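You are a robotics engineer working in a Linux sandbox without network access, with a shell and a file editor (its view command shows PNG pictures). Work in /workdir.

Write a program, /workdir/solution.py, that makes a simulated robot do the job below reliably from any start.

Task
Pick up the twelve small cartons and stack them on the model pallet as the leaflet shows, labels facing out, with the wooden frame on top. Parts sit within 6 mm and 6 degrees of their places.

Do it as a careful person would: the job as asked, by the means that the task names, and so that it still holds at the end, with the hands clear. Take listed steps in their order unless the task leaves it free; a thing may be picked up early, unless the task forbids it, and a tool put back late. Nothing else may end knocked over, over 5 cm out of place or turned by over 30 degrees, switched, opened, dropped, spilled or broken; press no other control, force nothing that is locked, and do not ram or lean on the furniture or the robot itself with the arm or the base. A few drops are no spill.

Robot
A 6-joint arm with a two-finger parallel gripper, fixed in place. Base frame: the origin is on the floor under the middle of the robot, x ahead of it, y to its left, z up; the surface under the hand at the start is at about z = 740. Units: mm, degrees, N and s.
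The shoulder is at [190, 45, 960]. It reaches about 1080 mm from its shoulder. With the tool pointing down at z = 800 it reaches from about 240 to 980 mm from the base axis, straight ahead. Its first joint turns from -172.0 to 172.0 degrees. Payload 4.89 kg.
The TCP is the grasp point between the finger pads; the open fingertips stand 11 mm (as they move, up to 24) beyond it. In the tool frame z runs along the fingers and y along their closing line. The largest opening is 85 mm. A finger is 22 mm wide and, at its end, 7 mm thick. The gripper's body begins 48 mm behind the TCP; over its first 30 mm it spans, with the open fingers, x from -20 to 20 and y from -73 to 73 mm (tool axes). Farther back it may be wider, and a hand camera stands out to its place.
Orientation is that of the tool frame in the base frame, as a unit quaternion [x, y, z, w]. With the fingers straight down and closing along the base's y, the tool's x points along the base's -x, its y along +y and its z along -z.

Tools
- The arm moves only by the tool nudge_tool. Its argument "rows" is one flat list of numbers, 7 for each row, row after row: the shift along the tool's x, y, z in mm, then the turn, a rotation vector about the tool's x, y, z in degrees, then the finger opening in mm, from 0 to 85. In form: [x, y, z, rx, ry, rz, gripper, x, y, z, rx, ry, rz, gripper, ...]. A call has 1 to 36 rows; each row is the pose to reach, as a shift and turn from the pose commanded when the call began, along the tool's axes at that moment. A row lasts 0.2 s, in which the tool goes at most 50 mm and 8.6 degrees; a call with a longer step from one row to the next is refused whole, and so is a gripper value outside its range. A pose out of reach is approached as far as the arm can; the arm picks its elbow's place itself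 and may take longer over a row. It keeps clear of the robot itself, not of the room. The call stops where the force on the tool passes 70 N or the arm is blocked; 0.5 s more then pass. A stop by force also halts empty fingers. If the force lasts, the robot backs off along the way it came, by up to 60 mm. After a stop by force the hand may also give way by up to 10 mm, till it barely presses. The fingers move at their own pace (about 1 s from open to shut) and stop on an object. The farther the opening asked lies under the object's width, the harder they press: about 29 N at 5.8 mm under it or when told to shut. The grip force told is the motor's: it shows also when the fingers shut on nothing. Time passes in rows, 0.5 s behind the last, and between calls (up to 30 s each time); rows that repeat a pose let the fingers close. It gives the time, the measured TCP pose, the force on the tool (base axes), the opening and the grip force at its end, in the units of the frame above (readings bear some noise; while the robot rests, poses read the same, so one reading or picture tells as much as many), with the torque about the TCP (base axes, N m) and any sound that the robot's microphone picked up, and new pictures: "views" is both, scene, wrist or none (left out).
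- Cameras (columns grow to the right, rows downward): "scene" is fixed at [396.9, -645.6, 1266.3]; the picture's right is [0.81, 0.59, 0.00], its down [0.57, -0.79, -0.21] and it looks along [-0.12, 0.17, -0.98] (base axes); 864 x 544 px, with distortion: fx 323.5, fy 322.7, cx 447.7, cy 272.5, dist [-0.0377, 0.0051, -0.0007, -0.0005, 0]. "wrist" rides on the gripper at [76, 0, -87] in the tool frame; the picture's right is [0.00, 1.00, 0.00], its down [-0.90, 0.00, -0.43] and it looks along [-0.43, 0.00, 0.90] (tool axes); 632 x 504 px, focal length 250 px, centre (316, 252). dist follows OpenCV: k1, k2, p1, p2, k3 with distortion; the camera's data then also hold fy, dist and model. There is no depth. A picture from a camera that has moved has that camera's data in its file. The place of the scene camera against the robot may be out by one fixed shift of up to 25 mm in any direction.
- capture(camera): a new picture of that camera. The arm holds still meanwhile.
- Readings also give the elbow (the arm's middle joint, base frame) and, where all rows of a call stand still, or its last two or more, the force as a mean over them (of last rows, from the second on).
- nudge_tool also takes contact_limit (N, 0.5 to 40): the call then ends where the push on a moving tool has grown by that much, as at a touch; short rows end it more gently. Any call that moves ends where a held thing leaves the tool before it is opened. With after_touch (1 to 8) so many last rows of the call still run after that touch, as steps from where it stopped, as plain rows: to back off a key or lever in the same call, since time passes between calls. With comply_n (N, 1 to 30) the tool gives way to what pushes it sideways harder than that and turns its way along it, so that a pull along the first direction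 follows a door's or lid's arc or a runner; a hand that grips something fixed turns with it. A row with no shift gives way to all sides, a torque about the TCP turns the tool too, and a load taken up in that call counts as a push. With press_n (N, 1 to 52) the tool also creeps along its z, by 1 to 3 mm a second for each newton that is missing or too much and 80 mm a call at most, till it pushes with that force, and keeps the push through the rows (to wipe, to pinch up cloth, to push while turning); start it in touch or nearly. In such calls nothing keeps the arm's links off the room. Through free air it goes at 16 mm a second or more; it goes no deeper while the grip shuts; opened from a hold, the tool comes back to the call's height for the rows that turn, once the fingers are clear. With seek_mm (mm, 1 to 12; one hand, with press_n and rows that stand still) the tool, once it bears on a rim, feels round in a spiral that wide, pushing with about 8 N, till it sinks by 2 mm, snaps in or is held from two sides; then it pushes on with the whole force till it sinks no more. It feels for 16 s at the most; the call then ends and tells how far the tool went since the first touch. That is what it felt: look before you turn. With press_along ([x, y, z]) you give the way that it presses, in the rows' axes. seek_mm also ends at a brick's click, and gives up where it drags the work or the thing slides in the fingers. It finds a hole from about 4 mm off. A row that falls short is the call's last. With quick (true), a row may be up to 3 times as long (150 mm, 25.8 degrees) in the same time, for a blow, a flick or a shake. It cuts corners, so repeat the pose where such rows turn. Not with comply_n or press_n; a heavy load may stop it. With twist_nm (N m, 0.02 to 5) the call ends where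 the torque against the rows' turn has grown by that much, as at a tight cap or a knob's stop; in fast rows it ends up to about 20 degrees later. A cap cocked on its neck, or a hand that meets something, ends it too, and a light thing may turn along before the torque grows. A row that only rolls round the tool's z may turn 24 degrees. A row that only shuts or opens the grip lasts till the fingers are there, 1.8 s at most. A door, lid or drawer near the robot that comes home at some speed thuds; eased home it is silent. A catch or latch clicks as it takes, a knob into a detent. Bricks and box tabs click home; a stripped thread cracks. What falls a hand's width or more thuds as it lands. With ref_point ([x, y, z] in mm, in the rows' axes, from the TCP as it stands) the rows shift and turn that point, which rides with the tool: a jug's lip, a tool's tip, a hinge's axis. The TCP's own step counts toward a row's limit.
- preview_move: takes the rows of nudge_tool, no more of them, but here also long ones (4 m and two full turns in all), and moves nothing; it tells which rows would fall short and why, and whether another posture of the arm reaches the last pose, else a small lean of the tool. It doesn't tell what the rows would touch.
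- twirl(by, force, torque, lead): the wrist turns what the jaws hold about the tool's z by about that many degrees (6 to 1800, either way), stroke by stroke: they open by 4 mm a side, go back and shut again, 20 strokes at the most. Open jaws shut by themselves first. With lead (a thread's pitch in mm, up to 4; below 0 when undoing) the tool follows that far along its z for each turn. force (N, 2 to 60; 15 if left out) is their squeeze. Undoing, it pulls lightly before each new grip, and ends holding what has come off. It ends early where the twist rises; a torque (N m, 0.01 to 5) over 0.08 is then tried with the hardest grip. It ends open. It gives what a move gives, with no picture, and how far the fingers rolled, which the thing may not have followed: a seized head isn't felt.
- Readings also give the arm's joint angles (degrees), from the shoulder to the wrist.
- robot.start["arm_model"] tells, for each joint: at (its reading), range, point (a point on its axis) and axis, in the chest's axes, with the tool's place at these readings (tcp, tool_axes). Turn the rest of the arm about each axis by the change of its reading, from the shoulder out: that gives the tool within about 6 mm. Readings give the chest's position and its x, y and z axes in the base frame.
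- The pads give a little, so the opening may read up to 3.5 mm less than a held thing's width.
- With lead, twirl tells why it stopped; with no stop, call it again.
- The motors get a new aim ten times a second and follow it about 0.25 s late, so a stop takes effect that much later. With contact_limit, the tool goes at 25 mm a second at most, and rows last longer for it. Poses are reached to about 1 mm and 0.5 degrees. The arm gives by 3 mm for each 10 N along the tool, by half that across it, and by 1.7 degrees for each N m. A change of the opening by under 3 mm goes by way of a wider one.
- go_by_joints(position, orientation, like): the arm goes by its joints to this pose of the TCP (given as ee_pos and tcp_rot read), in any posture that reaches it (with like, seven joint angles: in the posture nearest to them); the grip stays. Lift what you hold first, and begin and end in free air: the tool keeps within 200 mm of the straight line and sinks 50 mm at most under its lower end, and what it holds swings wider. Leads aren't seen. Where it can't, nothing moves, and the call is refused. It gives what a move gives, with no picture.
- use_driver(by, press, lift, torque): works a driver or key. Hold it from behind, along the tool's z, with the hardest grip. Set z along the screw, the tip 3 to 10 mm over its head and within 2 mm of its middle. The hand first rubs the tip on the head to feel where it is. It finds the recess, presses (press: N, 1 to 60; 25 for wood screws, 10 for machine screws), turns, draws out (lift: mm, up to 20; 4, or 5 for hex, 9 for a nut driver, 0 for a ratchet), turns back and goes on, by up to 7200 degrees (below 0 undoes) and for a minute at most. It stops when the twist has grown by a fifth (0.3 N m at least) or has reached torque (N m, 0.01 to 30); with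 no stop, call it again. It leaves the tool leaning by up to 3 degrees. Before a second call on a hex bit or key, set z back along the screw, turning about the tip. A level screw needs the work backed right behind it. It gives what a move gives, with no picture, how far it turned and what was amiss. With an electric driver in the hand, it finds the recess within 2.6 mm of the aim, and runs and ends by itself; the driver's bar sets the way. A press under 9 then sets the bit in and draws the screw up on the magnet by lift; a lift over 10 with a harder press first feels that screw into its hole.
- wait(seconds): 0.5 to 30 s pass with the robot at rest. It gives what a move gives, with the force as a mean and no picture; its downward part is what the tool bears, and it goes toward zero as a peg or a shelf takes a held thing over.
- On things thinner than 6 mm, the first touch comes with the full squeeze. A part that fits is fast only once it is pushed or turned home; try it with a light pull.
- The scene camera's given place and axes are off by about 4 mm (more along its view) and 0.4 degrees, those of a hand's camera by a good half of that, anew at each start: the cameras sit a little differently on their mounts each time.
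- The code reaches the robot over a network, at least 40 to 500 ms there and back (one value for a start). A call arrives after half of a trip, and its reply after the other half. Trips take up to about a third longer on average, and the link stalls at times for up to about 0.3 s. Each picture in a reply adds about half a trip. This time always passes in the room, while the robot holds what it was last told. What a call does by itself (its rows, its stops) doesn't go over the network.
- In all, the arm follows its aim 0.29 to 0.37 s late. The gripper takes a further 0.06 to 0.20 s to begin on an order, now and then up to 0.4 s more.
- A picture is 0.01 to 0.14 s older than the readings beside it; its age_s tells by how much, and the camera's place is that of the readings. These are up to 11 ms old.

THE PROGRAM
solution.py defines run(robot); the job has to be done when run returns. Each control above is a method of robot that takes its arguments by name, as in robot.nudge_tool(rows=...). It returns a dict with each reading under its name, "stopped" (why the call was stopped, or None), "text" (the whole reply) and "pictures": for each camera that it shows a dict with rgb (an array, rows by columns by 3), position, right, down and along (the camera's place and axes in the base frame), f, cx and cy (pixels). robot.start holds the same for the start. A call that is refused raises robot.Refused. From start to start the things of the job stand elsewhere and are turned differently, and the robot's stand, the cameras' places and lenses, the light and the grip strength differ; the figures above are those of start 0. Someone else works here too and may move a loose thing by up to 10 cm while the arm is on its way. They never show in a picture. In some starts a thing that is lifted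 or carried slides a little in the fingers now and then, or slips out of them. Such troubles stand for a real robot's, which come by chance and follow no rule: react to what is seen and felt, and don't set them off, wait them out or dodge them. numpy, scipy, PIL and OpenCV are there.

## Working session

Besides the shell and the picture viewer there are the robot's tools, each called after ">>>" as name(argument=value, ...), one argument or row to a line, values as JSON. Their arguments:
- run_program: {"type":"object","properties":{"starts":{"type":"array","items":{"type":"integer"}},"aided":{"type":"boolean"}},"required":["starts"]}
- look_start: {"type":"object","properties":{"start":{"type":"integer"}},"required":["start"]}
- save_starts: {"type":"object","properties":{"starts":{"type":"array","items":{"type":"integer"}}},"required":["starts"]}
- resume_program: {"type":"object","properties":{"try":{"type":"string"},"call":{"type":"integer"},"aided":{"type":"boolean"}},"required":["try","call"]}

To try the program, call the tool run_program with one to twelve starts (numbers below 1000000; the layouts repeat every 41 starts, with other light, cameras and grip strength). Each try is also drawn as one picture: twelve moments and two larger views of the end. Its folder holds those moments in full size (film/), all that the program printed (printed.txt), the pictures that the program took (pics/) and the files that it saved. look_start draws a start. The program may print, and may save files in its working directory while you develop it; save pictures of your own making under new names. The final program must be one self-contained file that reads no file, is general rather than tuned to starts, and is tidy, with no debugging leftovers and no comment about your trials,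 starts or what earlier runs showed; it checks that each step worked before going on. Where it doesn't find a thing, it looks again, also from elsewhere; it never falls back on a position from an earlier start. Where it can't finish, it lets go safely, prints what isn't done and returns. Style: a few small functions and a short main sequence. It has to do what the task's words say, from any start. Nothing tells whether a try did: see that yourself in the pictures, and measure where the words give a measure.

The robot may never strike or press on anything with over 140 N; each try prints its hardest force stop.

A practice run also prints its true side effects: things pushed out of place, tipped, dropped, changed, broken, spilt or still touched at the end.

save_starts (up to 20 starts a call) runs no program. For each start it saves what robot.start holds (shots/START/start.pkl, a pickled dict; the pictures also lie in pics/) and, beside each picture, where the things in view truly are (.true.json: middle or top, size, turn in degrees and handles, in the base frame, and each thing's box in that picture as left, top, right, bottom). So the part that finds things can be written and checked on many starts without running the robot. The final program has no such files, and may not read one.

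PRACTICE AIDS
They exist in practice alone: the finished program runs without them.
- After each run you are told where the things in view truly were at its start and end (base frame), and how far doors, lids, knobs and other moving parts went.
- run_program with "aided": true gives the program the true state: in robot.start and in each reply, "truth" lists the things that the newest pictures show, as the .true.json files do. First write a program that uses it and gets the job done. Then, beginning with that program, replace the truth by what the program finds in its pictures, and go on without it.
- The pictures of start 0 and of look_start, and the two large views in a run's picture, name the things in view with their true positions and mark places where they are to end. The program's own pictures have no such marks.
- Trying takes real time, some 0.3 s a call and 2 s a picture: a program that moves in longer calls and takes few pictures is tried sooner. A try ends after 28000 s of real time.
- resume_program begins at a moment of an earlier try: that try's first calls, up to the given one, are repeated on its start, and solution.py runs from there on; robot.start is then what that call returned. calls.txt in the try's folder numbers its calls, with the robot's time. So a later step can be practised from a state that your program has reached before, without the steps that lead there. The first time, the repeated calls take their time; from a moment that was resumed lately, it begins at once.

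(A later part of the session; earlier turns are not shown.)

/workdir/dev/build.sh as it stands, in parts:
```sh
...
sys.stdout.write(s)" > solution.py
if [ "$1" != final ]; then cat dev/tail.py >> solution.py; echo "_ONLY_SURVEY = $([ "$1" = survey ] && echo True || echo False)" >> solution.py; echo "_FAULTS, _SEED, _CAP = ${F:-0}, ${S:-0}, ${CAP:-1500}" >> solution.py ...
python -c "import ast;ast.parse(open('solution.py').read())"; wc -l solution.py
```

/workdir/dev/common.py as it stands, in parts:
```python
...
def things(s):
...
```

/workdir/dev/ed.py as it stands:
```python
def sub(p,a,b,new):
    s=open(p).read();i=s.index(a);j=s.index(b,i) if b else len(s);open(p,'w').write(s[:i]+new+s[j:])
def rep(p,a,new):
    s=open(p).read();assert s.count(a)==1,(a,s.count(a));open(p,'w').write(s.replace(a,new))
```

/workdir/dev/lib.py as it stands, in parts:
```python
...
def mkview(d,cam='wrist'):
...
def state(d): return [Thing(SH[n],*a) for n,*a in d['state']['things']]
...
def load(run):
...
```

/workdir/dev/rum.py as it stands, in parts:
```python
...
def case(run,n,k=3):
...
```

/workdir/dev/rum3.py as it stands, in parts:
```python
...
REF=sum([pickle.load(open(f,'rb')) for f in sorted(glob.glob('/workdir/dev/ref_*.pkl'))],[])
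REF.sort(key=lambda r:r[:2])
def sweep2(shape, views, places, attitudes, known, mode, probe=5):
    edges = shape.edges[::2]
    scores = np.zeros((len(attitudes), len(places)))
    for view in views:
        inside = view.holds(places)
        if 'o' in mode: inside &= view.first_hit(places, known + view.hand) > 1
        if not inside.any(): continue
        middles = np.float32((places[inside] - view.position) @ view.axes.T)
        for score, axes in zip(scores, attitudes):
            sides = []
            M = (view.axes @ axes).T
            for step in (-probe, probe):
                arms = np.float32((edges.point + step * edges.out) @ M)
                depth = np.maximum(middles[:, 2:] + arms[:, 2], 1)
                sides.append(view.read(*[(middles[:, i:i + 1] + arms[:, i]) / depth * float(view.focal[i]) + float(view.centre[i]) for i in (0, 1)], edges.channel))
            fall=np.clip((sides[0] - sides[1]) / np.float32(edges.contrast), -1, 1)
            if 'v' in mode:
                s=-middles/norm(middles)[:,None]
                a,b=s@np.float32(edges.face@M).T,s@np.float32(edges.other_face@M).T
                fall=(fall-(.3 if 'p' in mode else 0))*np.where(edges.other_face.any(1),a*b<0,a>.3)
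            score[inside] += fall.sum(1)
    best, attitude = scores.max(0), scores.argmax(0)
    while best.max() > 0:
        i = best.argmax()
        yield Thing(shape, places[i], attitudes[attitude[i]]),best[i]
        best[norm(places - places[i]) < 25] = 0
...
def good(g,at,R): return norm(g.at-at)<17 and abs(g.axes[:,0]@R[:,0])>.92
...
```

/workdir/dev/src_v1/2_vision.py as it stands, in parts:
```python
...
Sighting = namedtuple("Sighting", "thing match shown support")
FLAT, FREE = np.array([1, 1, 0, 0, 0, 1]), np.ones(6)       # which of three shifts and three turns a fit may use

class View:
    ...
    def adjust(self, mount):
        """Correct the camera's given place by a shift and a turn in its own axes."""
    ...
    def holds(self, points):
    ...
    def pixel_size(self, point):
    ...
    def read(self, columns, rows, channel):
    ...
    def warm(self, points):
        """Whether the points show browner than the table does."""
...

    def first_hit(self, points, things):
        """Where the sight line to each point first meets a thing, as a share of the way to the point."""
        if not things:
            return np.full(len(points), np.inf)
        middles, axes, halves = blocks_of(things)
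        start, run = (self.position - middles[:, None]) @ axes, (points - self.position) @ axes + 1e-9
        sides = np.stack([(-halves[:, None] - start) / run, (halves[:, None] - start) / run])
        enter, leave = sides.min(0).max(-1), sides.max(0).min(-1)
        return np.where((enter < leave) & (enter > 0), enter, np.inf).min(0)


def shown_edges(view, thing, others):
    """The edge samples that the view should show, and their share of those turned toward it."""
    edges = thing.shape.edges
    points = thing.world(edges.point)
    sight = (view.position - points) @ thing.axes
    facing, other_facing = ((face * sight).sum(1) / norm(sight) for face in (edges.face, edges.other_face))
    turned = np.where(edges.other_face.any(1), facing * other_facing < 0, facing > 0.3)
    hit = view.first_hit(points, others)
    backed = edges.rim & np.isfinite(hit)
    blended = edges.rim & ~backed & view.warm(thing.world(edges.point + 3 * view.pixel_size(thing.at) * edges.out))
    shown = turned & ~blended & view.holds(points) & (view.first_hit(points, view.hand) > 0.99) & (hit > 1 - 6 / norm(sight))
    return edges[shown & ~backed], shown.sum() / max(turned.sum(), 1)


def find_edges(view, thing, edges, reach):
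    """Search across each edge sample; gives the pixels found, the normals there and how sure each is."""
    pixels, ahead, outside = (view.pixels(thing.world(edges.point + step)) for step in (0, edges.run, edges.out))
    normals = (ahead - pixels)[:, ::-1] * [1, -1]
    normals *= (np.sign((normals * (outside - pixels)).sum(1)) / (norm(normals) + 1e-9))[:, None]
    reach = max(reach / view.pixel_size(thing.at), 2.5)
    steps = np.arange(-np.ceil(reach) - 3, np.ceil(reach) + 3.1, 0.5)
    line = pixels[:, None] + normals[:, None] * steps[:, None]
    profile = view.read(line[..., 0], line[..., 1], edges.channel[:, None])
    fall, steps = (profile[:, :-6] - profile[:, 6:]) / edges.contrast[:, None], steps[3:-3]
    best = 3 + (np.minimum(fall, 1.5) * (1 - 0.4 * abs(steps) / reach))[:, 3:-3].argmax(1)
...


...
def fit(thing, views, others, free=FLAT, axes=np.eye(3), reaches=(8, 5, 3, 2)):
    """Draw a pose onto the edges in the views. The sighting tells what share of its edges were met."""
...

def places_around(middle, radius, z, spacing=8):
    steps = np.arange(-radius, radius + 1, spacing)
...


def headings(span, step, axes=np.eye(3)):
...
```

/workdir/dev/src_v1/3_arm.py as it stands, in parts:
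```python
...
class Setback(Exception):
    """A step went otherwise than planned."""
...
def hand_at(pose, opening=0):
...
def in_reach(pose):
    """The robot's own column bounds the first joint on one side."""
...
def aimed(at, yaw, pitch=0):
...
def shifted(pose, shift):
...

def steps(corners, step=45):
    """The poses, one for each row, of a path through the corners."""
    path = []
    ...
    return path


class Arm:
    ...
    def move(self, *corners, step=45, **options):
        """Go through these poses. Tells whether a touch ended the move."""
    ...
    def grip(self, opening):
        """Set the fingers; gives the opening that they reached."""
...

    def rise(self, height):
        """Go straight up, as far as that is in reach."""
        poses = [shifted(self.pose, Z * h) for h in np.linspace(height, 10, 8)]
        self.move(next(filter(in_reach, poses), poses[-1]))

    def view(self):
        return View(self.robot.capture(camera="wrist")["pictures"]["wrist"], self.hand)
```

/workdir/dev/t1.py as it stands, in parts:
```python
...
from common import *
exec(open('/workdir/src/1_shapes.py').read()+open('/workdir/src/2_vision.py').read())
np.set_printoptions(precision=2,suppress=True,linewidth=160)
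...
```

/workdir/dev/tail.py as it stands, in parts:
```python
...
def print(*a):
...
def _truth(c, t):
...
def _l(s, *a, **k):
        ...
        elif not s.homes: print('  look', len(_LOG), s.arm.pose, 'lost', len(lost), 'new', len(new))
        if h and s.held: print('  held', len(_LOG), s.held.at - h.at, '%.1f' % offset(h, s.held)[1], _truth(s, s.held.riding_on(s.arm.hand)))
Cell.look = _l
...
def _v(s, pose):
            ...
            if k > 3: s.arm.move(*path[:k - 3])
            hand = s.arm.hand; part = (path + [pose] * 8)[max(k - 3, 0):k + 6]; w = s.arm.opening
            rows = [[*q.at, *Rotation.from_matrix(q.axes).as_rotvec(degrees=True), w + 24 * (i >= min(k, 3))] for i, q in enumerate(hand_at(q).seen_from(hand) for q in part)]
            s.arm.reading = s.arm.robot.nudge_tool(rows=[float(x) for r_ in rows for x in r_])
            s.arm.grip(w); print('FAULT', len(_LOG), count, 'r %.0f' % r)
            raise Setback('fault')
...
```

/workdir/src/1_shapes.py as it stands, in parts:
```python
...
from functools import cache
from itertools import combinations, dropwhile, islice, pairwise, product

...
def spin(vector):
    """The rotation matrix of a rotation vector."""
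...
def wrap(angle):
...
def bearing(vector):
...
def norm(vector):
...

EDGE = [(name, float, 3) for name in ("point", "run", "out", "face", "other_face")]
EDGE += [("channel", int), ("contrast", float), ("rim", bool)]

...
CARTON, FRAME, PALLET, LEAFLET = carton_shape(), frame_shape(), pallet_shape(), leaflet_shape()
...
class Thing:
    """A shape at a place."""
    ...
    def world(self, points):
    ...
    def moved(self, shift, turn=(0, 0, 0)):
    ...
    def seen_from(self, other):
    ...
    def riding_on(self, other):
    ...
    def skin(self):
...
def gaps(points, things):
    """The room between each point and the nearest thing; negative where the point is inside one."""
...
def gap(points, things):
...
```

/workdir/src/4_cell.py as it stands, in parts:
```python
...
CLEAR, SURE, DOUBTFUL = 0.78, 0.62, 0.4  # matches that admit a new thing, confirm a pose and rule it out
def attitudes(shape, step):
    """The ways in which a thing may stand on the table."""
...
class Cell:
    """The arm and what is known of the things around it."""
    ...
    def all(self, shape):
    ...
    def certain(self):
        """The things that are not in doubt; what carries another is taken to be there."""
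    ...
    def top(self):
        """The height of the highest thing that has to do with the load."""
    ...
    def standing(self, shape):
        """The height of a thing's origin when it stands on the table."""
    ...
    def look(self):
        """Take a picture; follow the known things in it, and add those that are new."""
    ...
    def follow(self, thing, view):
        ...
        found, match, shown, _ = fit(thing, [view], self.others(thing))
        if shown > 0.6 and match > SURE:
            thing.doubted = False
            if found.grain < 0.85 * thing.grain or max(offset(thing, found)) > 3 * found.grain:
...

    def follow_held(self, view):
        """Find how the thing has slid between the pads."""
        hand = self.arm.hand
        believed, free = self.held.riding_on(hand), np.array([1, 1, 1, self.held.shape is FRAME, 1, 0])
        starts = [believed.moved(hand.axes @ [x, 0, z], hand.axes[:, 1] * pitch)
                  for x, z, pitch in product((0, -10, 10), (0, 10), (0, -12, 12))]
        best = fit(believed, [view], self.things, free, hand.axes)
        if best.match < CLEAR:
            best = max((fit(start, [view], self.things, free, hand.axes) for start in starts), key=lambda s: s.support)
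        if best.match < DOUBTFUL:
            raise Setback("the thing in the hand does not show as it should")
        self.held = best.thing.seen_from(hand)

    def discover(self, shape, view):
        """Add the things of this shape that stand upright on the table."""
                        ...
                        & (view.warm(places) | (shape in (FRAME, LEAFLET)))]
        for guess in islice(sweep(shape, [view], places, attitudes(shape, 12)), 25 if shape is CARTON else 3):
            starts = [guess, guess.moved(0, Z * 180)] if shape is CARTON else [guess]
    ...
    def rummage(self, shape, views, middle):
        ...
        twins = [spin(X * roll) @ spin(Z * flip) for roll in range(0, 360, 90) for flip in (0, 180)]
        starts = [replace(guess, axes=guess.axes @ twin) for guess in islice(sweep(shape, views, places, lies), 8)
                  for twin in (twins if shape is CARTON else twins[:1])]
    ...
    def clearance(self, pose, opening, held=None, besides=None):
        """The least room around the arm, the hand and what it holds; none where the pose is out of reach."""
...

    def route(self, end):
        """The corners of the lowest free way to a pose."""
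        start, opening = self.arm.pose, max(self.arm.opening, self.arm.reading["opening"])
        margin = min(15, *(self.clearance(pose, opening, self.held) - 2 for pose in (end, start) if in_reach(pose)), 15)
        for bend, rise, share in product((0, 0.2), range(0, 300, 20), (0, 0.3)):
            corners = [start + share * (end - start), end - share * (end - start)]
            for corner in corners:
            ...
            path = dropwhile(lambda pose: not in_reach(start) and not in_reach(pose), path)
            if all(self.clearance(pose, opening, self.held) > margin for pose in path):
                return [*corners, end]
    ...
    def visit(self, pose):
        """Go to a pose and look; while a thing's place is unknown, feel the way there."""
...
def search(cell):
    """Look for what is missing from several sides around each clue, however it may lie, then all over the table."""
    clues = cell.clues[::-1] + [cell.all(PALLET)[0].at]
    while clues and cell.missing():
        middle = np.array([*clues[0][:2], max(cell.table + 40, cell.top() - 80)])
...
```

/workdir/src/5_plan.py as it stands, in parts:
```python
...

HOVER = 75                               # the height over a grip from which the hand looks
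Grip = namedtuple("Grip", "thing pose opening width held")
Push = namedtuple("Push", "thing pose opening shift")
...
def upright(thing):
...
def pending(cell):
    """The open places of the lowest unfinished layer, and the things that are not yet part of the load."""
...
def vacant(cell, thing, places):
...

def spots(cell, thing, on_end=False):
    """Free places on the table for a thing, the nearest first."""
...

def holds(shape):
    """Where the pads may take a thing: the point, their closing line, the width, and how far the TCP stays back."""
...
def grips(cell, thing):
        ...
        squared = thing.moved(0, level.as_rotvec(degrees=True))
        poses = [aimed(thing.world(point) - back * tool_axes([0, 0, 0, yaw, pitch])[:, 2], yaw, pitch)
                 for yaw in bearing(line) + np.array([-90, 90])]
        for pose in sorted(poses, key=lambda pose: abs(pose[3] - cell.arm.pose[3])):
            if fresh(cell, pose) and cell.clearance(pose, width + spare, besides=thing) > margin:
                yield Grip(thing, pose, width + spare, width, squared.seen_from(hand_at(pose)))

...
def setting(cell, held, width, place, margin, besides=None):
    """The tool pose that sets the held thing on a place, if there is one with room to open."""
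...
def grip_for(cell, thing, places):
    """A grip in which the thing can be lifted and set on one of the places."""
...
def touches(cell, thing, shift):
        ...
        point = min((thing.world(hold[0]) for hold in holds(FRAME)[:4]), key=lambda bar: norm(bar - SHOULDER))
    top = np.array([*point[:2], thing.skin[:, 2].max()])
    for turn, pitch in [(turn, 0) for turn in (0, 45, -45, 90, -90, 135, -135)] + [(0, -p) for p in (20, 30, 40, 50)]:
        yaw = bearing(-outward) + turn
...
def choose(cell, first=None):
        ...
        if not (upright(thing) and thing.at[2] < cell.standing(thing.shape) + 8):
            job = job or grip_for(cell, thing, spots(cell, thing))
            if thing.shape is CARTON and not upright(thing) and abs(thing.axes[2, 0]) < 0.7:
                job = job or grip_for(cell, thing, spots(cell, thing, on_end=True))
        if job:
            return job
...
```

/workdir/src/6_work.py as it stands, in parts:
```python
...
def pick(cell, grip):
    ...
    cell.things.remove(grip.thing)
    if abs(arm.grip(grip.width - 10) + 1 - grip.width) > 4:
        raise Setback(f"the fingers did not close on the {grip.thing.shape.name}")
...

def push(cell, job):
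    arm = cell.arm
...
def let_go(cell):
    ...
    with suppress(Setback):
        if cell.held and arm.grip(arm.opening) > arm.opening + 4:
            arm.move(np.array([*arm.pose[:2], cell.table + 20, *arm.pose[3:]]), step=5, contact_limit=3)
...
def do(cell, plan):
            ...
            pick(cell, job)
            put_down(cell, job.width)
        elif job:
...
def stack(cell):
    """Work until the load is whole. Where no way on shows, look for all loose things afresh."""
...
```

View /workdir/dev/a.png

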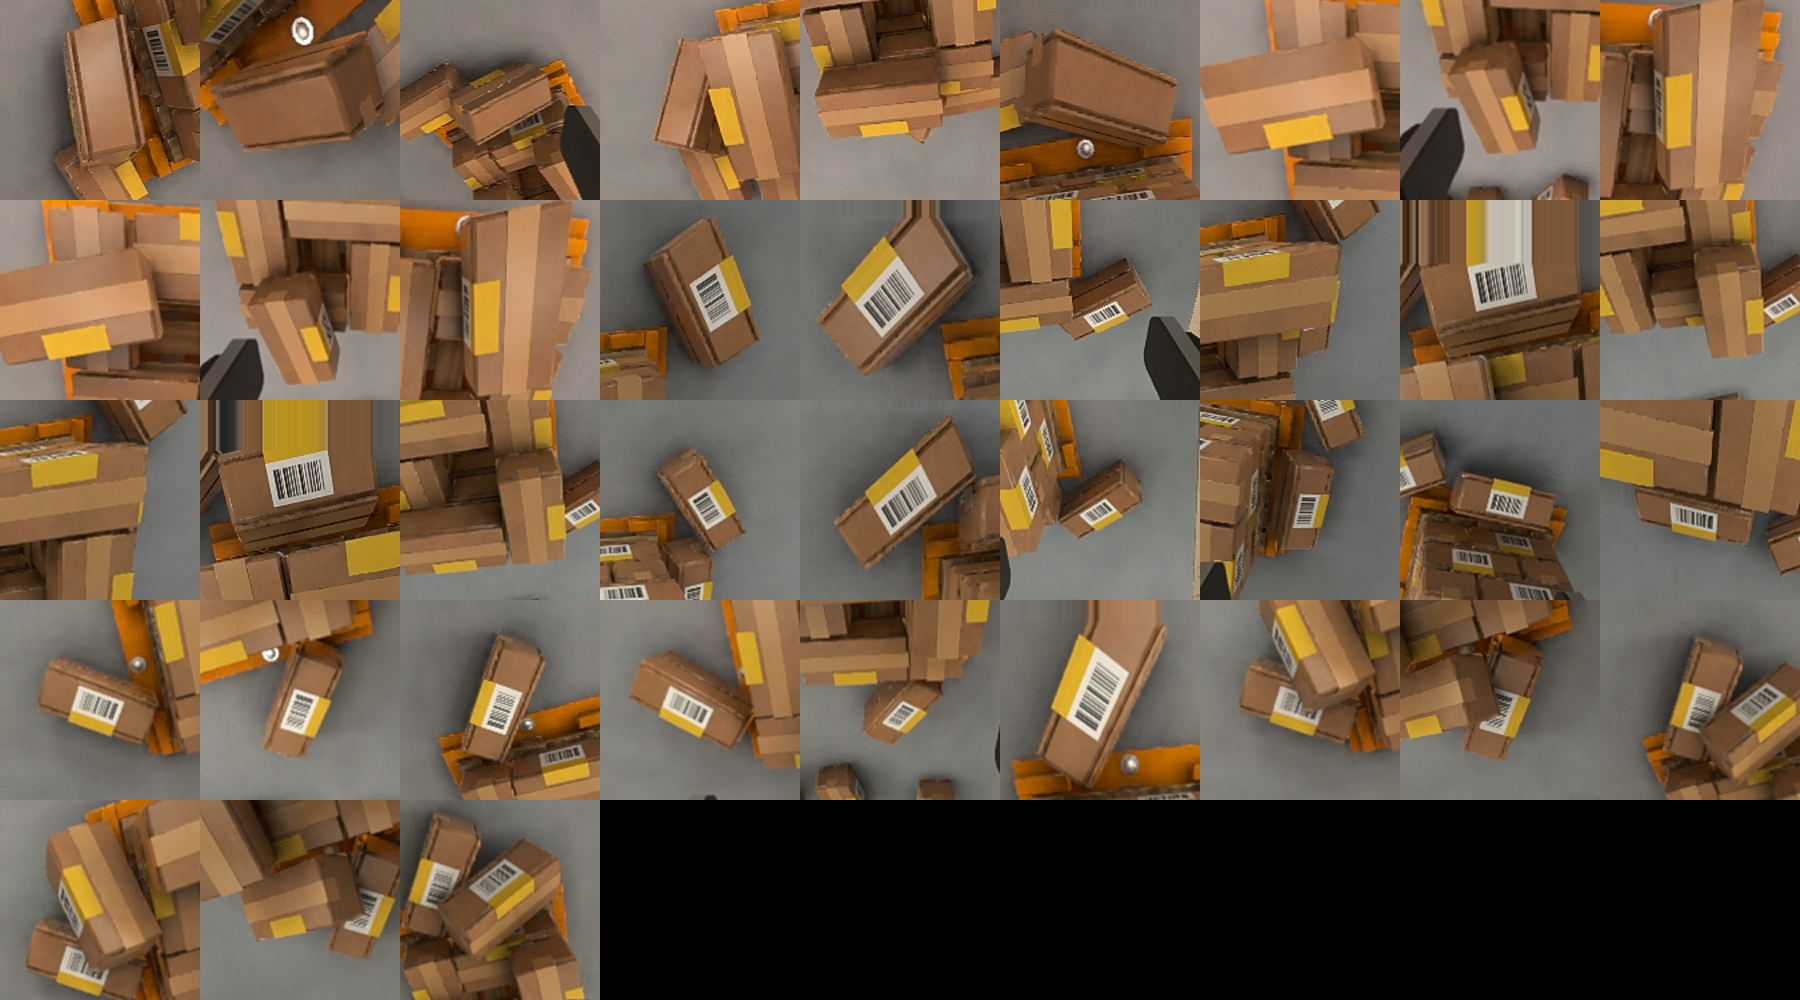

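```bash
cd /workdir; cp -r src dev/src_v2; cat > /tmp/e1.py <<'E'
from ed import *
p='src/2_vision.py'
sub(p,'def shown_edges','def find_edges','''def turned_toward(edges, sights):
    """Which edge samples show from these directions, given in the thing's own frame."""
    facing, other_facing = ((face * sights).sum(-1) / norm(sights) for face in (edges.face, edges.other_face))
    return np.where(edges.other_face.any(1), facing * other_facing < 0, facing > 0.3)


def shown_edges(view, thing, others):
    """The edge samples that the view should show, and their share of those turned toward it."""
    edges = thing.shape.edges
    points = thing.world(edges.point)
    turned = turned_toward(edges, (view.position - points) @ thing.axes)
    hit = view.first_hit(points, others)
    backed = edges.rim & np.isfinite(hit)
    blended = edges.rim & ~backed & view.warm(thing.world(edges.point + 3 * view.pixel_size(thing.at) * edges.out))
    hidden = (view.first_hit(points, view.hand) < 0.99) | (hit < 1 - 6 / norm(view.position - points))
    shown = turned & view.holds(points) & ~hidden & ~blended
    return edges[shown & ~backed], shown.sum() / max(turned.sum(), 1)


''')
rep(p,'''        return np.where((enter < leave) & (enter > 0), enter, np.inf).min(0)
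''','''        return np.where((enter < leave) & (enter > 0), enter, np.inf).min(0)

    def depths(self, things):
        """A picture of how far ahead of the camera the things are; they are drawn a little large."""
        pixels = np.stack(np.meshgrid(*[np.arange(2, size, 4) for size in self.size]), -1)
        rays = np.dstack([(pixels - self.centre) / self.focal, np.ones(pixels.shape[:2])]) @ self.axes
        coarse = np.float32([np.minimum(self.first_hit(self.position + row, things + self.hand), FAR) for row in rays])
        return cv2.erode(cv2.resize(coarse, tuple(self.size), interpolation=cv2.INTER_NEAREST), np.ones((5, 5)))
''')
rep(p,'''FLAT, FREE =''','''FAR = 9999
FLAT, FREE =''')
sub(p,'def sweep','def places_around','''def rate(shape, view, depths, places, axes, probe=5):
    """For each place, how many edge samples of the shape the view shows, leaving out what known things explain."""
    edges, middles = shape.edges[::2], np.float32((places - view.position) @ view.axes.T)
    sides = []
    for step in (probe, -probe):
        arms = np.float32((edges.point + step * edges.out) @ (view.axes @ axes).T)
        depth = np.maximum(middles[:, 2:] + arms[:, 2], 1)
        pixels = [(middles[:, i:i + 1] + arms[:, i]) / depth * float(view.focal[i]) + float(view.centre[i]) for i in (0, 1)]
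        sides.append(view.read(*pixels, edges.channel))
    shown = cv2.remap(depths, *pixels, cv2.INTER_NEAREST) > np.where(edges.rim, FAR - 1, depth - 12)
    shown &= turned_toward(edges, ((view.position - places) @ axes)[:, None])
    return (shown * np.clip((sides[1] - sides[0]) / np.float32(edges.contrast), -1, 1)).sum(1)


def sweep(shape, views, known, places, attitudes):
    """The poses among these places and attitudes whose edges best suit the views, best first."""
    scores = np.zeros((len(attitudes), len(places)))
    for view in views:
        inside = view.holds(places)
        if inside.any():
            depths = view.depths(known)
            scores[:, inside] += [rate(shape, view, depths, places[inside], axes) for axes in attitudes]
    best, attitude = scores.max(0), scores.argmax(0)
    while best.max(initial=0) > 0.06 * len(shape.edges):
        i = best.argmax()
        yield Thing(shape, places[i], attitudes[attitude[i]])
        best[norm(places - places[i]) < 25] = 0


''')
p='src/4_cell.py'
rep(p,'sweep(shape, [view], places, attitudes(shape, 12))','sweep(shape, [view], self.certain(), places, attitudes(shape, 12))')
rep(p,'sweep(shape, views, places, lies)','sweep(shape, views, self.certain(), places, lies)')
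E
PYTHONPATH=dev python /tmp/e1.py; cd dev; cat > rum5.py <<'E'
from rum3 import *
def prep(c,V,m,shape=CARTON):
    heights = np.arange(c.standing(shape), c.top() + 50, 10)
    places = np.vstack([places_around(m, 170, z, 9) for z in heights])
    room = np.minimum(gaps(places, c.certain()), places[:, 2] - c.table)
    places = places[(room > shape.half[2] - 8) & (room < 58)]
    for view in V: places = places[view.warm(places) | ~view.holds(places) | (view.first_hit(places, view.hand) < 1) | np.any([view.warm(places+25*d)&view.warm(places-25*d) for d in [a@X for a in headings(180,30)]],axis=0)]
    sides = [np.eye(3)] + [spin(turn) for turn in (90 * X, -90 * X, 180 * X, 90 * Y, -90 * Y)]
    leans = [spin(turn) for turn in (0 * X, 22 * X, -22 * X, 22 * Y, -22 * Y)]
    return places,[axes @ lean @ side for axes in attitudes(shape, 15) for lean in leans for side in sides]
for run,n,refs in REF[int(sys.argv[1])::2]:
    c,D,V,m,U=case(run,n);P,A=prep(c,V,m);o=[]
    t0=time.time();G=list(islice(sweep(CARTON,V,c.certain(),P,A),30))
    print(run[9:],n,len(P),'%.0fs'%(time.time()-t0),len(G),','.join(str(next((i for i,g in enumerate(G) if good(g,*r)),'-')) for x,r in refs if r),flush=True)
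E
python -c "
from lib import *
print(len(CARTON.edges),len(FRAME.edges),len(PALLET.edges),len(LEAFLET.edges))"
export OMP_NUM_THREADS=1; timeout 550 python rum5.py 0 > o1.txt & timeout 550 python rum5.py 1 > o2.txt; wait; cat o1.txt o2.txt
```

```text
191 264 252 90
1 51 2021 51s 30 0
10 147 1406 31s 30 0
10 227 733 19s 30 5
10 365 1917 39s 30 0
11 94 1147 30s 30 0
11 391 1902 40s 30 0,1
12 198 1114 28s 30 0
12 333 1303 29s 30 -
12 397 1553 36s 30 1,0
12 488 1331 32s 30 0
5 131 1139 29s 30 0
5 195 1244 33s 30 1
7 158 1548 40s 30 1
7 179 1286 30s 30 0
7 313 1610 35s 30 0,1
10 133 1533 39s 30 0
10 220 1735 43s 30 0
10 307 2192 47s 30 27
10 486 684 16s 30 0
11 124 1084 23s 30 0,-
11 502 1403 29s 30 0
12 275 1300 31s 30 -
12 376 1613 39s 30 1,0
12 404 1972 45s 30 0
12 495 1691 43s 30 1
5 150 1305 34s 30 0
5 249 1060 29s 30 0
7 172 1234 32s 30 0
7 213 1619 39s 30 0,1
7 413 1620 32s 30 2,1
```

```bash
cd /workdir/dev; grep -h "back" ../runs/014_start{5,11,7,12,10,1}/debug.txt | wc -l; cat > t10.py <<'E'
from rum import *
import re
for run in ['014_start5','014_start11','014_start7','014_start12','014_start10','014_start1']:
    L={d['n']:d for d in load(run)};seen=set()
    for l in open(f'/workdir/runs/{run}/debug.txt'):
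        for m in re.finditer(r'back\[([^\]]*)\]',l):
            at=np.array(m[1].split(),float);n=int(l.split()[1]);key=tuple((at/5).round())
            if key in seen: continue
            seen.add(key);d=L[n];T=state(d);t=min(T,key=lambda t:norm(t.at-at));v=mkview(d).adjust(d['state']['mount'])
            s=fit(t,[v],[o for o in T if o is not t]);x=min(d['truth'],key=lambda x:norm(x['centre']-s.thing.at))
            print(run,n,at,'m%.2f s%.2f g%.1f'%(s.match,s.shown,s.thing.grain),s.thing.at-x['centre'],x['tilt'],'%.0f'%np.degrees(np.arccos(s.thing.axes[2,2])),'%.0f'%wrap(bearing(s.thing.axes[:,0])-x['yaw']))
E
python t10.py
```

```text
19
014_start5 199 [ 302.3 -561.6  790.1] m0.74 s0.87 g1.2 [ 2.3   5.38 -0.88] 94 97 -139
014_start5 208 [ 303.3 -562.1  790.1] m0.75 s0.87 g1.2 [ 2.7   5.61 -0.88] 94 97 -139
014_start11 174 [ 486.6 -445.4  827.6] m0.70 s0.96 g1.4 [-1.45  9.63 39.59] 0 0 -0
014_start11 286 [ 420.9 -534.   762.6] m1.00 s0.61 g1.9 [ 2.19  0.96 -2.36] 90 93 0
```

```bash
cd /workdir; cat > /tmp/e2.py <<'E'
from ed import *
p='src/2_vision.py'
rep(p,'''    facing, other_facing = ((face * sights).sum(-1) / norm(sights) for face in (edges.face, edges.other_face))
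''','''    sights = sights / norm(sights)[..., None]
    facing, other_facing = (np.einsum("...i,...i", face, sights) for face in (edges.face, edges.other_face))
''')
rep(p,'''    def first_hit(''','''    def on_cardboard(self, points):
        """Whether brown shows at the points or, as around a label, on both sides of them."""
        spokes = [0] + [25 * axes[:, 0] for axes in headings(180, 30)]
        return np.any([self.warm(points + spoke) & self.warm(points - spoke) for spoke in spokes], axis=0)

    def first_hit(''')
p='src/3_arm.py'
rep(p,'''def steps(''','''def above(pose, height):
    """The pose straight above another, as far up as is in reach."""
    poses = [shifted(pose, Z * h) for h in np.linspace(height, 10, 10)]
    return next(filter(in_reach, poses), poses[-1])


def steps(''')
sub(p,'    def rise(','    def view(','''    def rise(self, height):
        self.move(above(self.pose, height))

''')
p='src/4_cell.py'
rep(p,'''        if shown > 0.6 and match > SURE:
''','''        if shown > 0.6 and match > (CLEAR if thing.doubted else SURE):
''')
sub(p,'    def follow_held','    def discover','''    def follow_held(self, view):
        """Find how the thing has slid and swung between the pads."""
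        hand, free = self.arm.hand, np.array([1, 1, 1, self.held.shape is FRAME, 1, 0])
        best = fit(self.held.riding_on(hand), [view], self.things, free, hand.axes)
        if best.match < CLEAR:
            slips = [hand.moved(hand.axes @ [x, 0, z], hand.axes[:, 1] * swing)
                     for x, z, swing in product((0, -10, 10), (0, 12, 24), range(-60, 61, 15))]
            sightings = [fit(self.held.riding_on(slip), [view], self.things, free, hand.axes) for slip in slips]
            best = max((s for s in sightings if s.match > CLEAR), key=lambda s: s.support, default=best)
        if best.match > DOUBTFUL:
            self.held = best.thing.seen_from(hand)
        self.held.doubted = best.match <= DOUBTFUL

''')
rep(p,'places[view.warm(places) | ~view.holds(places)','places[view.on_cardboard(places) | ~view.holds(places)')
sub(p,'    def route','        for bend, rise','''    def route(self, end):
        """The corners of the lowest free way to a pose, with room for a held thing to slide down in the fingers."""
        start, opening = self.arm.pose, max(self.arm.opening, self.arm.reading["opening"])
        margins = {held: min([15] + [self.clearance(pose, opening, held) - 2 for pose in (start, end) if in_reach(pose)])
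                   for held in ([self.held, self.held.moved(40 * Z)] if self.held else [None])}
''')
rep(p,'if all(self.clearance(pose, opening, self.held) > margin for pose in path):','if all(self.clearance(pose, opening, held) > margin for pose in path for held, margin in margins.items()):')
rep(p,'''    clues = cell.clues[::-1] + [cell.all(PALLET)[0].at]
''','''    clues = cell.clues[::-1] + [cell.all(PALLET)[0].world(100 * side) for side in (X, Y, -X, -Y)]
''')
p='src/5_plan.py'
rep(p,'''HOVER = 75                               # the height over a grip from which the hand looks
''','''HOVER, CARRY = 75, 100                   # the heights over a place from which the hand looks, empty and laden
''')
sub(p,'def spots','def holds','''def spots(cell, thing):
    """Free places on the table for a thing, side by side: upright first, then on end, whence it can be righted."""
    others = cell.others(thing)
    homes = sorted(cell.homes, key=lambda home: norm(home - thing.at) - 3 * min(gap(home[None], others), 140))
    for up in (Z, X, -X, Y, -Y, -Z) if thing.shape is CARTON else (Z,):
        side = Rotation.align_vectors([Z], [up])[0].as_matrix()
        places = [Thing(thing.shape, np.array([*home[:2], cell.table + abs(up) @ thing.shape.half]), axes)
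                  for home in homes for axes in headings(360, 45, side)
                  if thing.axes[2] @ up < 0.98 or norm((home - thing.at)[:2]) > 60]
        yield [place for place in places if gap(place.skin, others) > 25]


''')
rep(p,'''        poses = [aimed(''','''        opening = min(width + spare + 42 * abs(line[2]), 85)
        poses = [aimed(''')
rep(p,'''cell.clearance(pose, width + spare, besides=thing) > margin:
                yield Grip(thing, pose, width + spare, width,''','''cell.clearance(pose, opening, besides=thing) > margin:
                yield Grip(thing, pose, opening, width,''')
rep(p,'''    top = np.array([*point[:2], thing.skin[:, 2].max()])
''','''    top = np.array([*point[:2], thing.skin[norm((thing.skin - point)[:, :2]) < 14, 2].max()])
''')
rep(p,'''            job = job or grip_for(cell, thing, spots(cell, thing))
            if thing.shape is CARTON and not upright(thing) and abs(thing.axes[2, 0]) < 0.7:
                job = job or grip_for(cell, thing, spots(cell, thing, on_end=True))
''','''            job = job or next(filter(None, (grip_for(cell, thing, side) for side in spots(cell, thing))), None)
''')
p='src/6_work.py'
sub(p,'    if abs(arm.grip(grip.width - 10)','def push','''    if not grip.width - 12 < arm.grip(0) < grip.width + (3 if upright(grip.thing) else 25):
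        raise Setback(f"the fingers did not close on the {grip.thing.shape.name}")
    cell.held = grip.held.riding_on(hand_at(grip.pose)).seen_from(arm.hand)
    cell.held.at[1] = grip.held.at[1]
    arm.rise(CARRY)


def put(cell, place):
    """Try to set the held thing down there: come down a little outside it, close in, and feel for the rest."""
    arm, pallet, width = cell.arm, cell.all(PALLET)[0], cell.arm.reading["opening"] + 1
    planned = setting(cell, cell.held, width, place, 0)
    outward = pallet.axes @ (4 * np.sign(place.seen_from(pallet).at.round()) * [1, 1, 0])
    cell.visit(above(shifted(planned, outward), CARRY))
    if not arm.laden:
        raise Setback("the hand is empty")
    pose, on_load = setting(cell, cell.held, width, place, -3), place.skin[:, 2].min() > cell.table + 5
    if pose is None or norm(pose - planned) > 20 or (on_load and cell.held.doubted):
        return False
    touched = arm.move(shifted(pose, outward + 55 * Z), shifted(pose, outward + 9 * Z), step=5, contact_limit=3)
    touched = touched or arm.move(shifted(pose, 6 * Z), shifted(pose, -9 * Z), step=1.5, contact_limit=2)
    if not touched or (on_load and arm.pose[2] > pose[2] + 5):
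        arm.move(above(pose, CARRY))
        return False
    arm.grip(width + 12)
    cell.held = None
    cell.things.append(replace(place, grain=np.inf))
    arm.rise(80)
    cell.look()
    return True


def put_down(cell):
    """Set the held thing on the load, or failing that on the table."""
    thing, width = cell.held.riding_on(cell.arm.hand), cell.arm.reading["opening"] + 1
    for places in chain([vacant(cell, thing, pending(cell)[0]) * 3], spots(cell, thing)):
        places = (place for place in places if setting(cell, cell.held, width, place, 0) is not None)
        if any(put(cell, place) for place in islice(places, 3)):
            return
    raise Setback("no place is free")


''')
rep(p,'if cell.held and arm.grip(arm.opening) > arm.opening + 4:','if cell.held and arm.grip(0) > 10:')
rep(p,'''    if not arm.laden:''','''    if arm.reading["opening"] < 10:''')
rep(p,'put_down(cell, job.width)','put_down(cell)')
rep('src/1_shapes.py','from itertools import combinations','from itertools import chain, combinations')
E
PYTHONPATH=dev python /tmp/e2.py; cat dev/t3.py; grep -n "def let_go" -A12 src/6_work.py
```

```text
# discovery on the saved start pictures
import sys,time,glob; sys.path.insert(0,'/workdir/dev')
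from lib import *
class R: pass
tot=0
for s in range(int(sys.argv[1]),40,4):
    d=start(s);r=R();r.start=d;r.capture=lambda camera:d
    c=Cell(r);T=[tr(t) for t in things(s)];t0=time.time();v=c.look();out=[];used=[]
    for t in c.things:
        k=[x for x in T if x.shape is t.shape]
        b=min(k,key=lambda x:norm(x.at-t.at)) if k else None
        e=offset(b,t) if b else (-1,-1)
        if t.shape is PALLET and e[1]>90: e=(e[0],180-e[1])
        used.append(b);m=fit(t,[v],c.others(t))
        out.append('%s%s%.0f/%.0f:%.2f'%('!!'*int(e[0]>9 or e[1]>6),t.shape.name[0],*e,m.match))
    for t in T:
        if t in used: continue
        m=fit(t,[v],[o for o in T if o is not t])
        if m.shown>.6: out.append('MISS %s g%.1f m%.2f s%.2f'%(t.shape.name[0],v.grain(t.at),m.match,m.shown))
    print(s,'%.1fs'%(time.time()-t0),' '.join(out))
76:def let_go(cell):
77-    """Set down by touch whatever is still held, and bring the hand clear."""
78-    arm = cell.arm
79-    with suppress(Setback):
80-        if cell.held and arm.grip(0) > 10:
81-            arm.move(np.array([*arm.pose[:2], cell.table + 20, *arm.pose[3:]]), step=5, contact_limit=3)
82-    cell.held = None
83-    with suppress(Setback):
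84-        arm.grip(arm.reading["opening"] + 12)
85-        arm.rise(HOVER)
86-
87-
88-def do(cell, plan):
```

```bash
cd /workdir; cat > /tmp/e3.py <<'E'
from ed import *
p='src/6_work.py'
sub(p,'def put(','    outward =','''def put(cell, place, planned, width):
    """Try to set the held thing down there: come down a little outside it, close in, and feel for the rest."""
    arm, pallet = cell.arm, cell.all(PALLET)[0]
''')
sub(p,'        places = (place for','    raise Setback("no place','''        plans = ((place, setting(cell, cell.held, width, place, 0)) for place in places)
        if any(put(cell, *plan, width) for plan in islice((plan for plan in plans if plan[1] is not None), 3)):
            return
''')
rep(p,'    arm.grip(width + 12)\n','    arm.grip(arm.reading["opening"] + 13)\n')
p='dev/tail.py'
rep(p,'w = s.arm.opening','w = s.arm.reading["opening"] + 14')
rep(p,'w + 24 * (i >= min(k, 3))','w * (i >= min(k, 3))')
rep(p,'s.arm.grip(w); print','s.arm.grip(0); print')
rep(p,"_truth(s, s.held.riding_on(s.arm.hand)))","_truth(s, s.held.riding_on(s.arm.hand)), 'DOUBT' * int(s.held.doubted))")
E
PYTHONPATH=dev python /tmp/e3.py; cd dev; export OMP_NUM_THREADS=1; (python t3.py 0; python t3.py 1) > o1.txt & (python t3.py 2; python t3.py 3) > o2.txt; wait; cat o1.txt o2.txt | cut -c1-230 | grep -E '!!|MISS|Err'; cat o1.txt o2.txt | awk '{printf "%s ", $2}'
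```

```text
9 5.4s c2/1:0.93 c4/1:0.96 c4/0:0.99 c2/1:1.00 c4/1:1.00 c2/0:0.97 c2/0:1.00 c3/0:1.00 MISS c g2.5 m0.76 s1.00 MISS p g2.9 m0.92 s0.63
37 4.2s p4/0:0.96 c4/1:0.87 c4/0:1.00 c4/0:0.99 c2/1:0.98 c4/0:0.99 MISS c g1.5 m0.77 s0.77 MISS l g2.9 m0.99 s0.74
6 7.2s p7/0:0.94 c6/0:0.93 c4/1:1.00 c3/1:0.99 c2/0:0.98 c5/1:0.92 MISS c g2.4 m0.76 s0.66
34 8.5s c5/0:0.97 c3/0:0.91 c4/0:0.94 c4/0:0.99 c1/1:0.99 c3/0:0.95 c5/0:0.94 MISS p g2.9 m0.93 s0.65
15 4.5s p7/0:0.94 c2/0:0.99 c3/0:0.87 c4/0:0.96 c5/0:0.97 c4/0:0.98 c4/0:0.94 c5/0:0.97 c9/0:1.00 MISS c g2.5 m0.74 s0.63
31 5.6s c4/1:0.97 c9/1:0.91 c8/0:0.90 !!c9/1:0.87
7.4s 4.8s 12.5s 9.2s 7.6s 8.4s 6.0s 8.7s 6.5s 8.3s 3.9s 3.8s 5.4s 6.9s 4.1s 6.5s 5.6s 5.0s 5.9s 4.2s 7.9s 7.2s 8.5s 8.8s 7.9s 8.3s 6.3s 5.3s 8.5s 6.1s 4.6s 4.8s 4.2s 4.5s 7.1s 7.7s 6.3s 5.6s 7.4s 5.3s 
```

```bash
cd /workdir/dev; cat > prof2.py <<'E'
from lib import *
import cProfile,pstats
class R: pass
def go():
  for s in (8,12,16):
    d=start(s);r=R();r.start=d;r.capture=lambda camera:d
    c=Cell(r);c.look();t0=time.time();c.look();print(time.time()-t0)
cProfile.run('go()','/tmp/p');pstats.Stats('/tmp/p').sort_stats('tottime').print_stats(10)
E
OMP_NUM_THREADS=1 python prof2.py | cut -c1-150
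```

```text
3.530977249145508
3.567908525466919
4.11591362953186
Mon Dec 21 19:53:21 2026    /tmp/p

         1638061 function calls (1429611 primitive calls) in 27.303 seconds

   Ordered by: internal time
   List reduced from 231 to 10 due to restriction <10>

   ncalls  tottime  percall  cumtime  percall filename:lineno(function)
     4610    5.730    0.001    5.730    0.001 {built-in method numpy._core._multiarray_umath.c_einsum}
      820    5.671    0.007   21.138    0.026 <string>:369(rate)
     5451    4.101    0.001    4.101    0.001 {remap}
     2305    2.057    0.001    8.183    0.004 <string>:288(turned_toward)
     4631    1.884    0.000    6.295    0.001 <string>:256(read)
    64055    1.786    0.000    1.786    0.000 {method 'reduce' of 'numpy.ufunc' objects}
     5637    0.559    0.000    2.467    0.000 <string>:270(first_hit)
      178    0.399    0.002   22.728    0.128 <string>:383(sweep)
```

```bash
cd /workdir; cat > /tmp/e4.py <<'E'
from ed import *
p='src/2_vision.py'
sub(p,'def turned_toward','def shown_edges','''def turned_toward(edges, camera):
    """Which edge samples show from one or more places of the camera, given in the thing's own frame."""
    facing, other_facing = (camera @ face.T - (edges.point * face).sum(1) for face in (edges.face, edges.other_face))
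    return np.where(edges.other_face.any(1), facing * other_facing < 0, facing > 0.3 * norm(camera)[..., None])


''')
rep(p,'turned_toward(edges, (view.position - points) @ thing.axes)','turned_toward(edges, (view.position - thing.at) @ thing.axes)')
rep(p,'turned_toward(edges, ((view.position - places) @ axes)[:, None])','turned_toward(edges, np.float32((view.position - places) @ axes))')
rep(p,'/ np.float32(edges.contrast), -1, 1)','/ edges.contrast, -1, 1)')
rep(p,'np.where(edges.rim, FAR - 1, depth - 12)','np.where(edges.rim, np.float32(FAR - 1), depth - 12)')
p='src/1_shapes.py'
rep(p,'(name, float, 3)','(name, np.float32, 3)')
rep(p,'("contrast", float)','("contrast", np.float32)')
E
PYTHONPATH=dev python /tmp/e4.py; cd dev; OMP_NUM_THREADS=1 python prof2.py | cut -c1-150;  cd ..; F=3 S=0 CAP=2500 dev/build.sh
```

```text
3.027600049972534
3.0256869792938232
3.4797918796539307
Mon Dec 21 19:54:01 2026    /tmp/p

         1657295 function calls (1426995 primitive calls) in 21.912 seconds

   Ordered by: internal time
   List reduced from 228 to 10 due to restriction <10>

   ncalls  tottime  percall  cumtime  percall filename:lineno(function)
      820    5.534    0.007   15.242    0.019 <string>:368(rate)
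     5431    3.936    0.001    3.936    0.001 {remap}
     4611    2.217    0.000    6.699    0.001 <string>:256(read)
    68325    1.917    0.000    1.917    0.000 {method 'reduce' of 'numpy.ufunc' objects}
     2295    0.956    0.000    2.215    0.001 <string>:288(turned_toward)
     6885    0.791    0.000    0.924    0.000 <string>:290(<genexpr>)
     5617    0.609    0.000    2.626    0.000 <string>:270(first_hit)
    12453    0.305    0.000    0.305    0.000 <string>:240(pixels)


1181 solution.py
```

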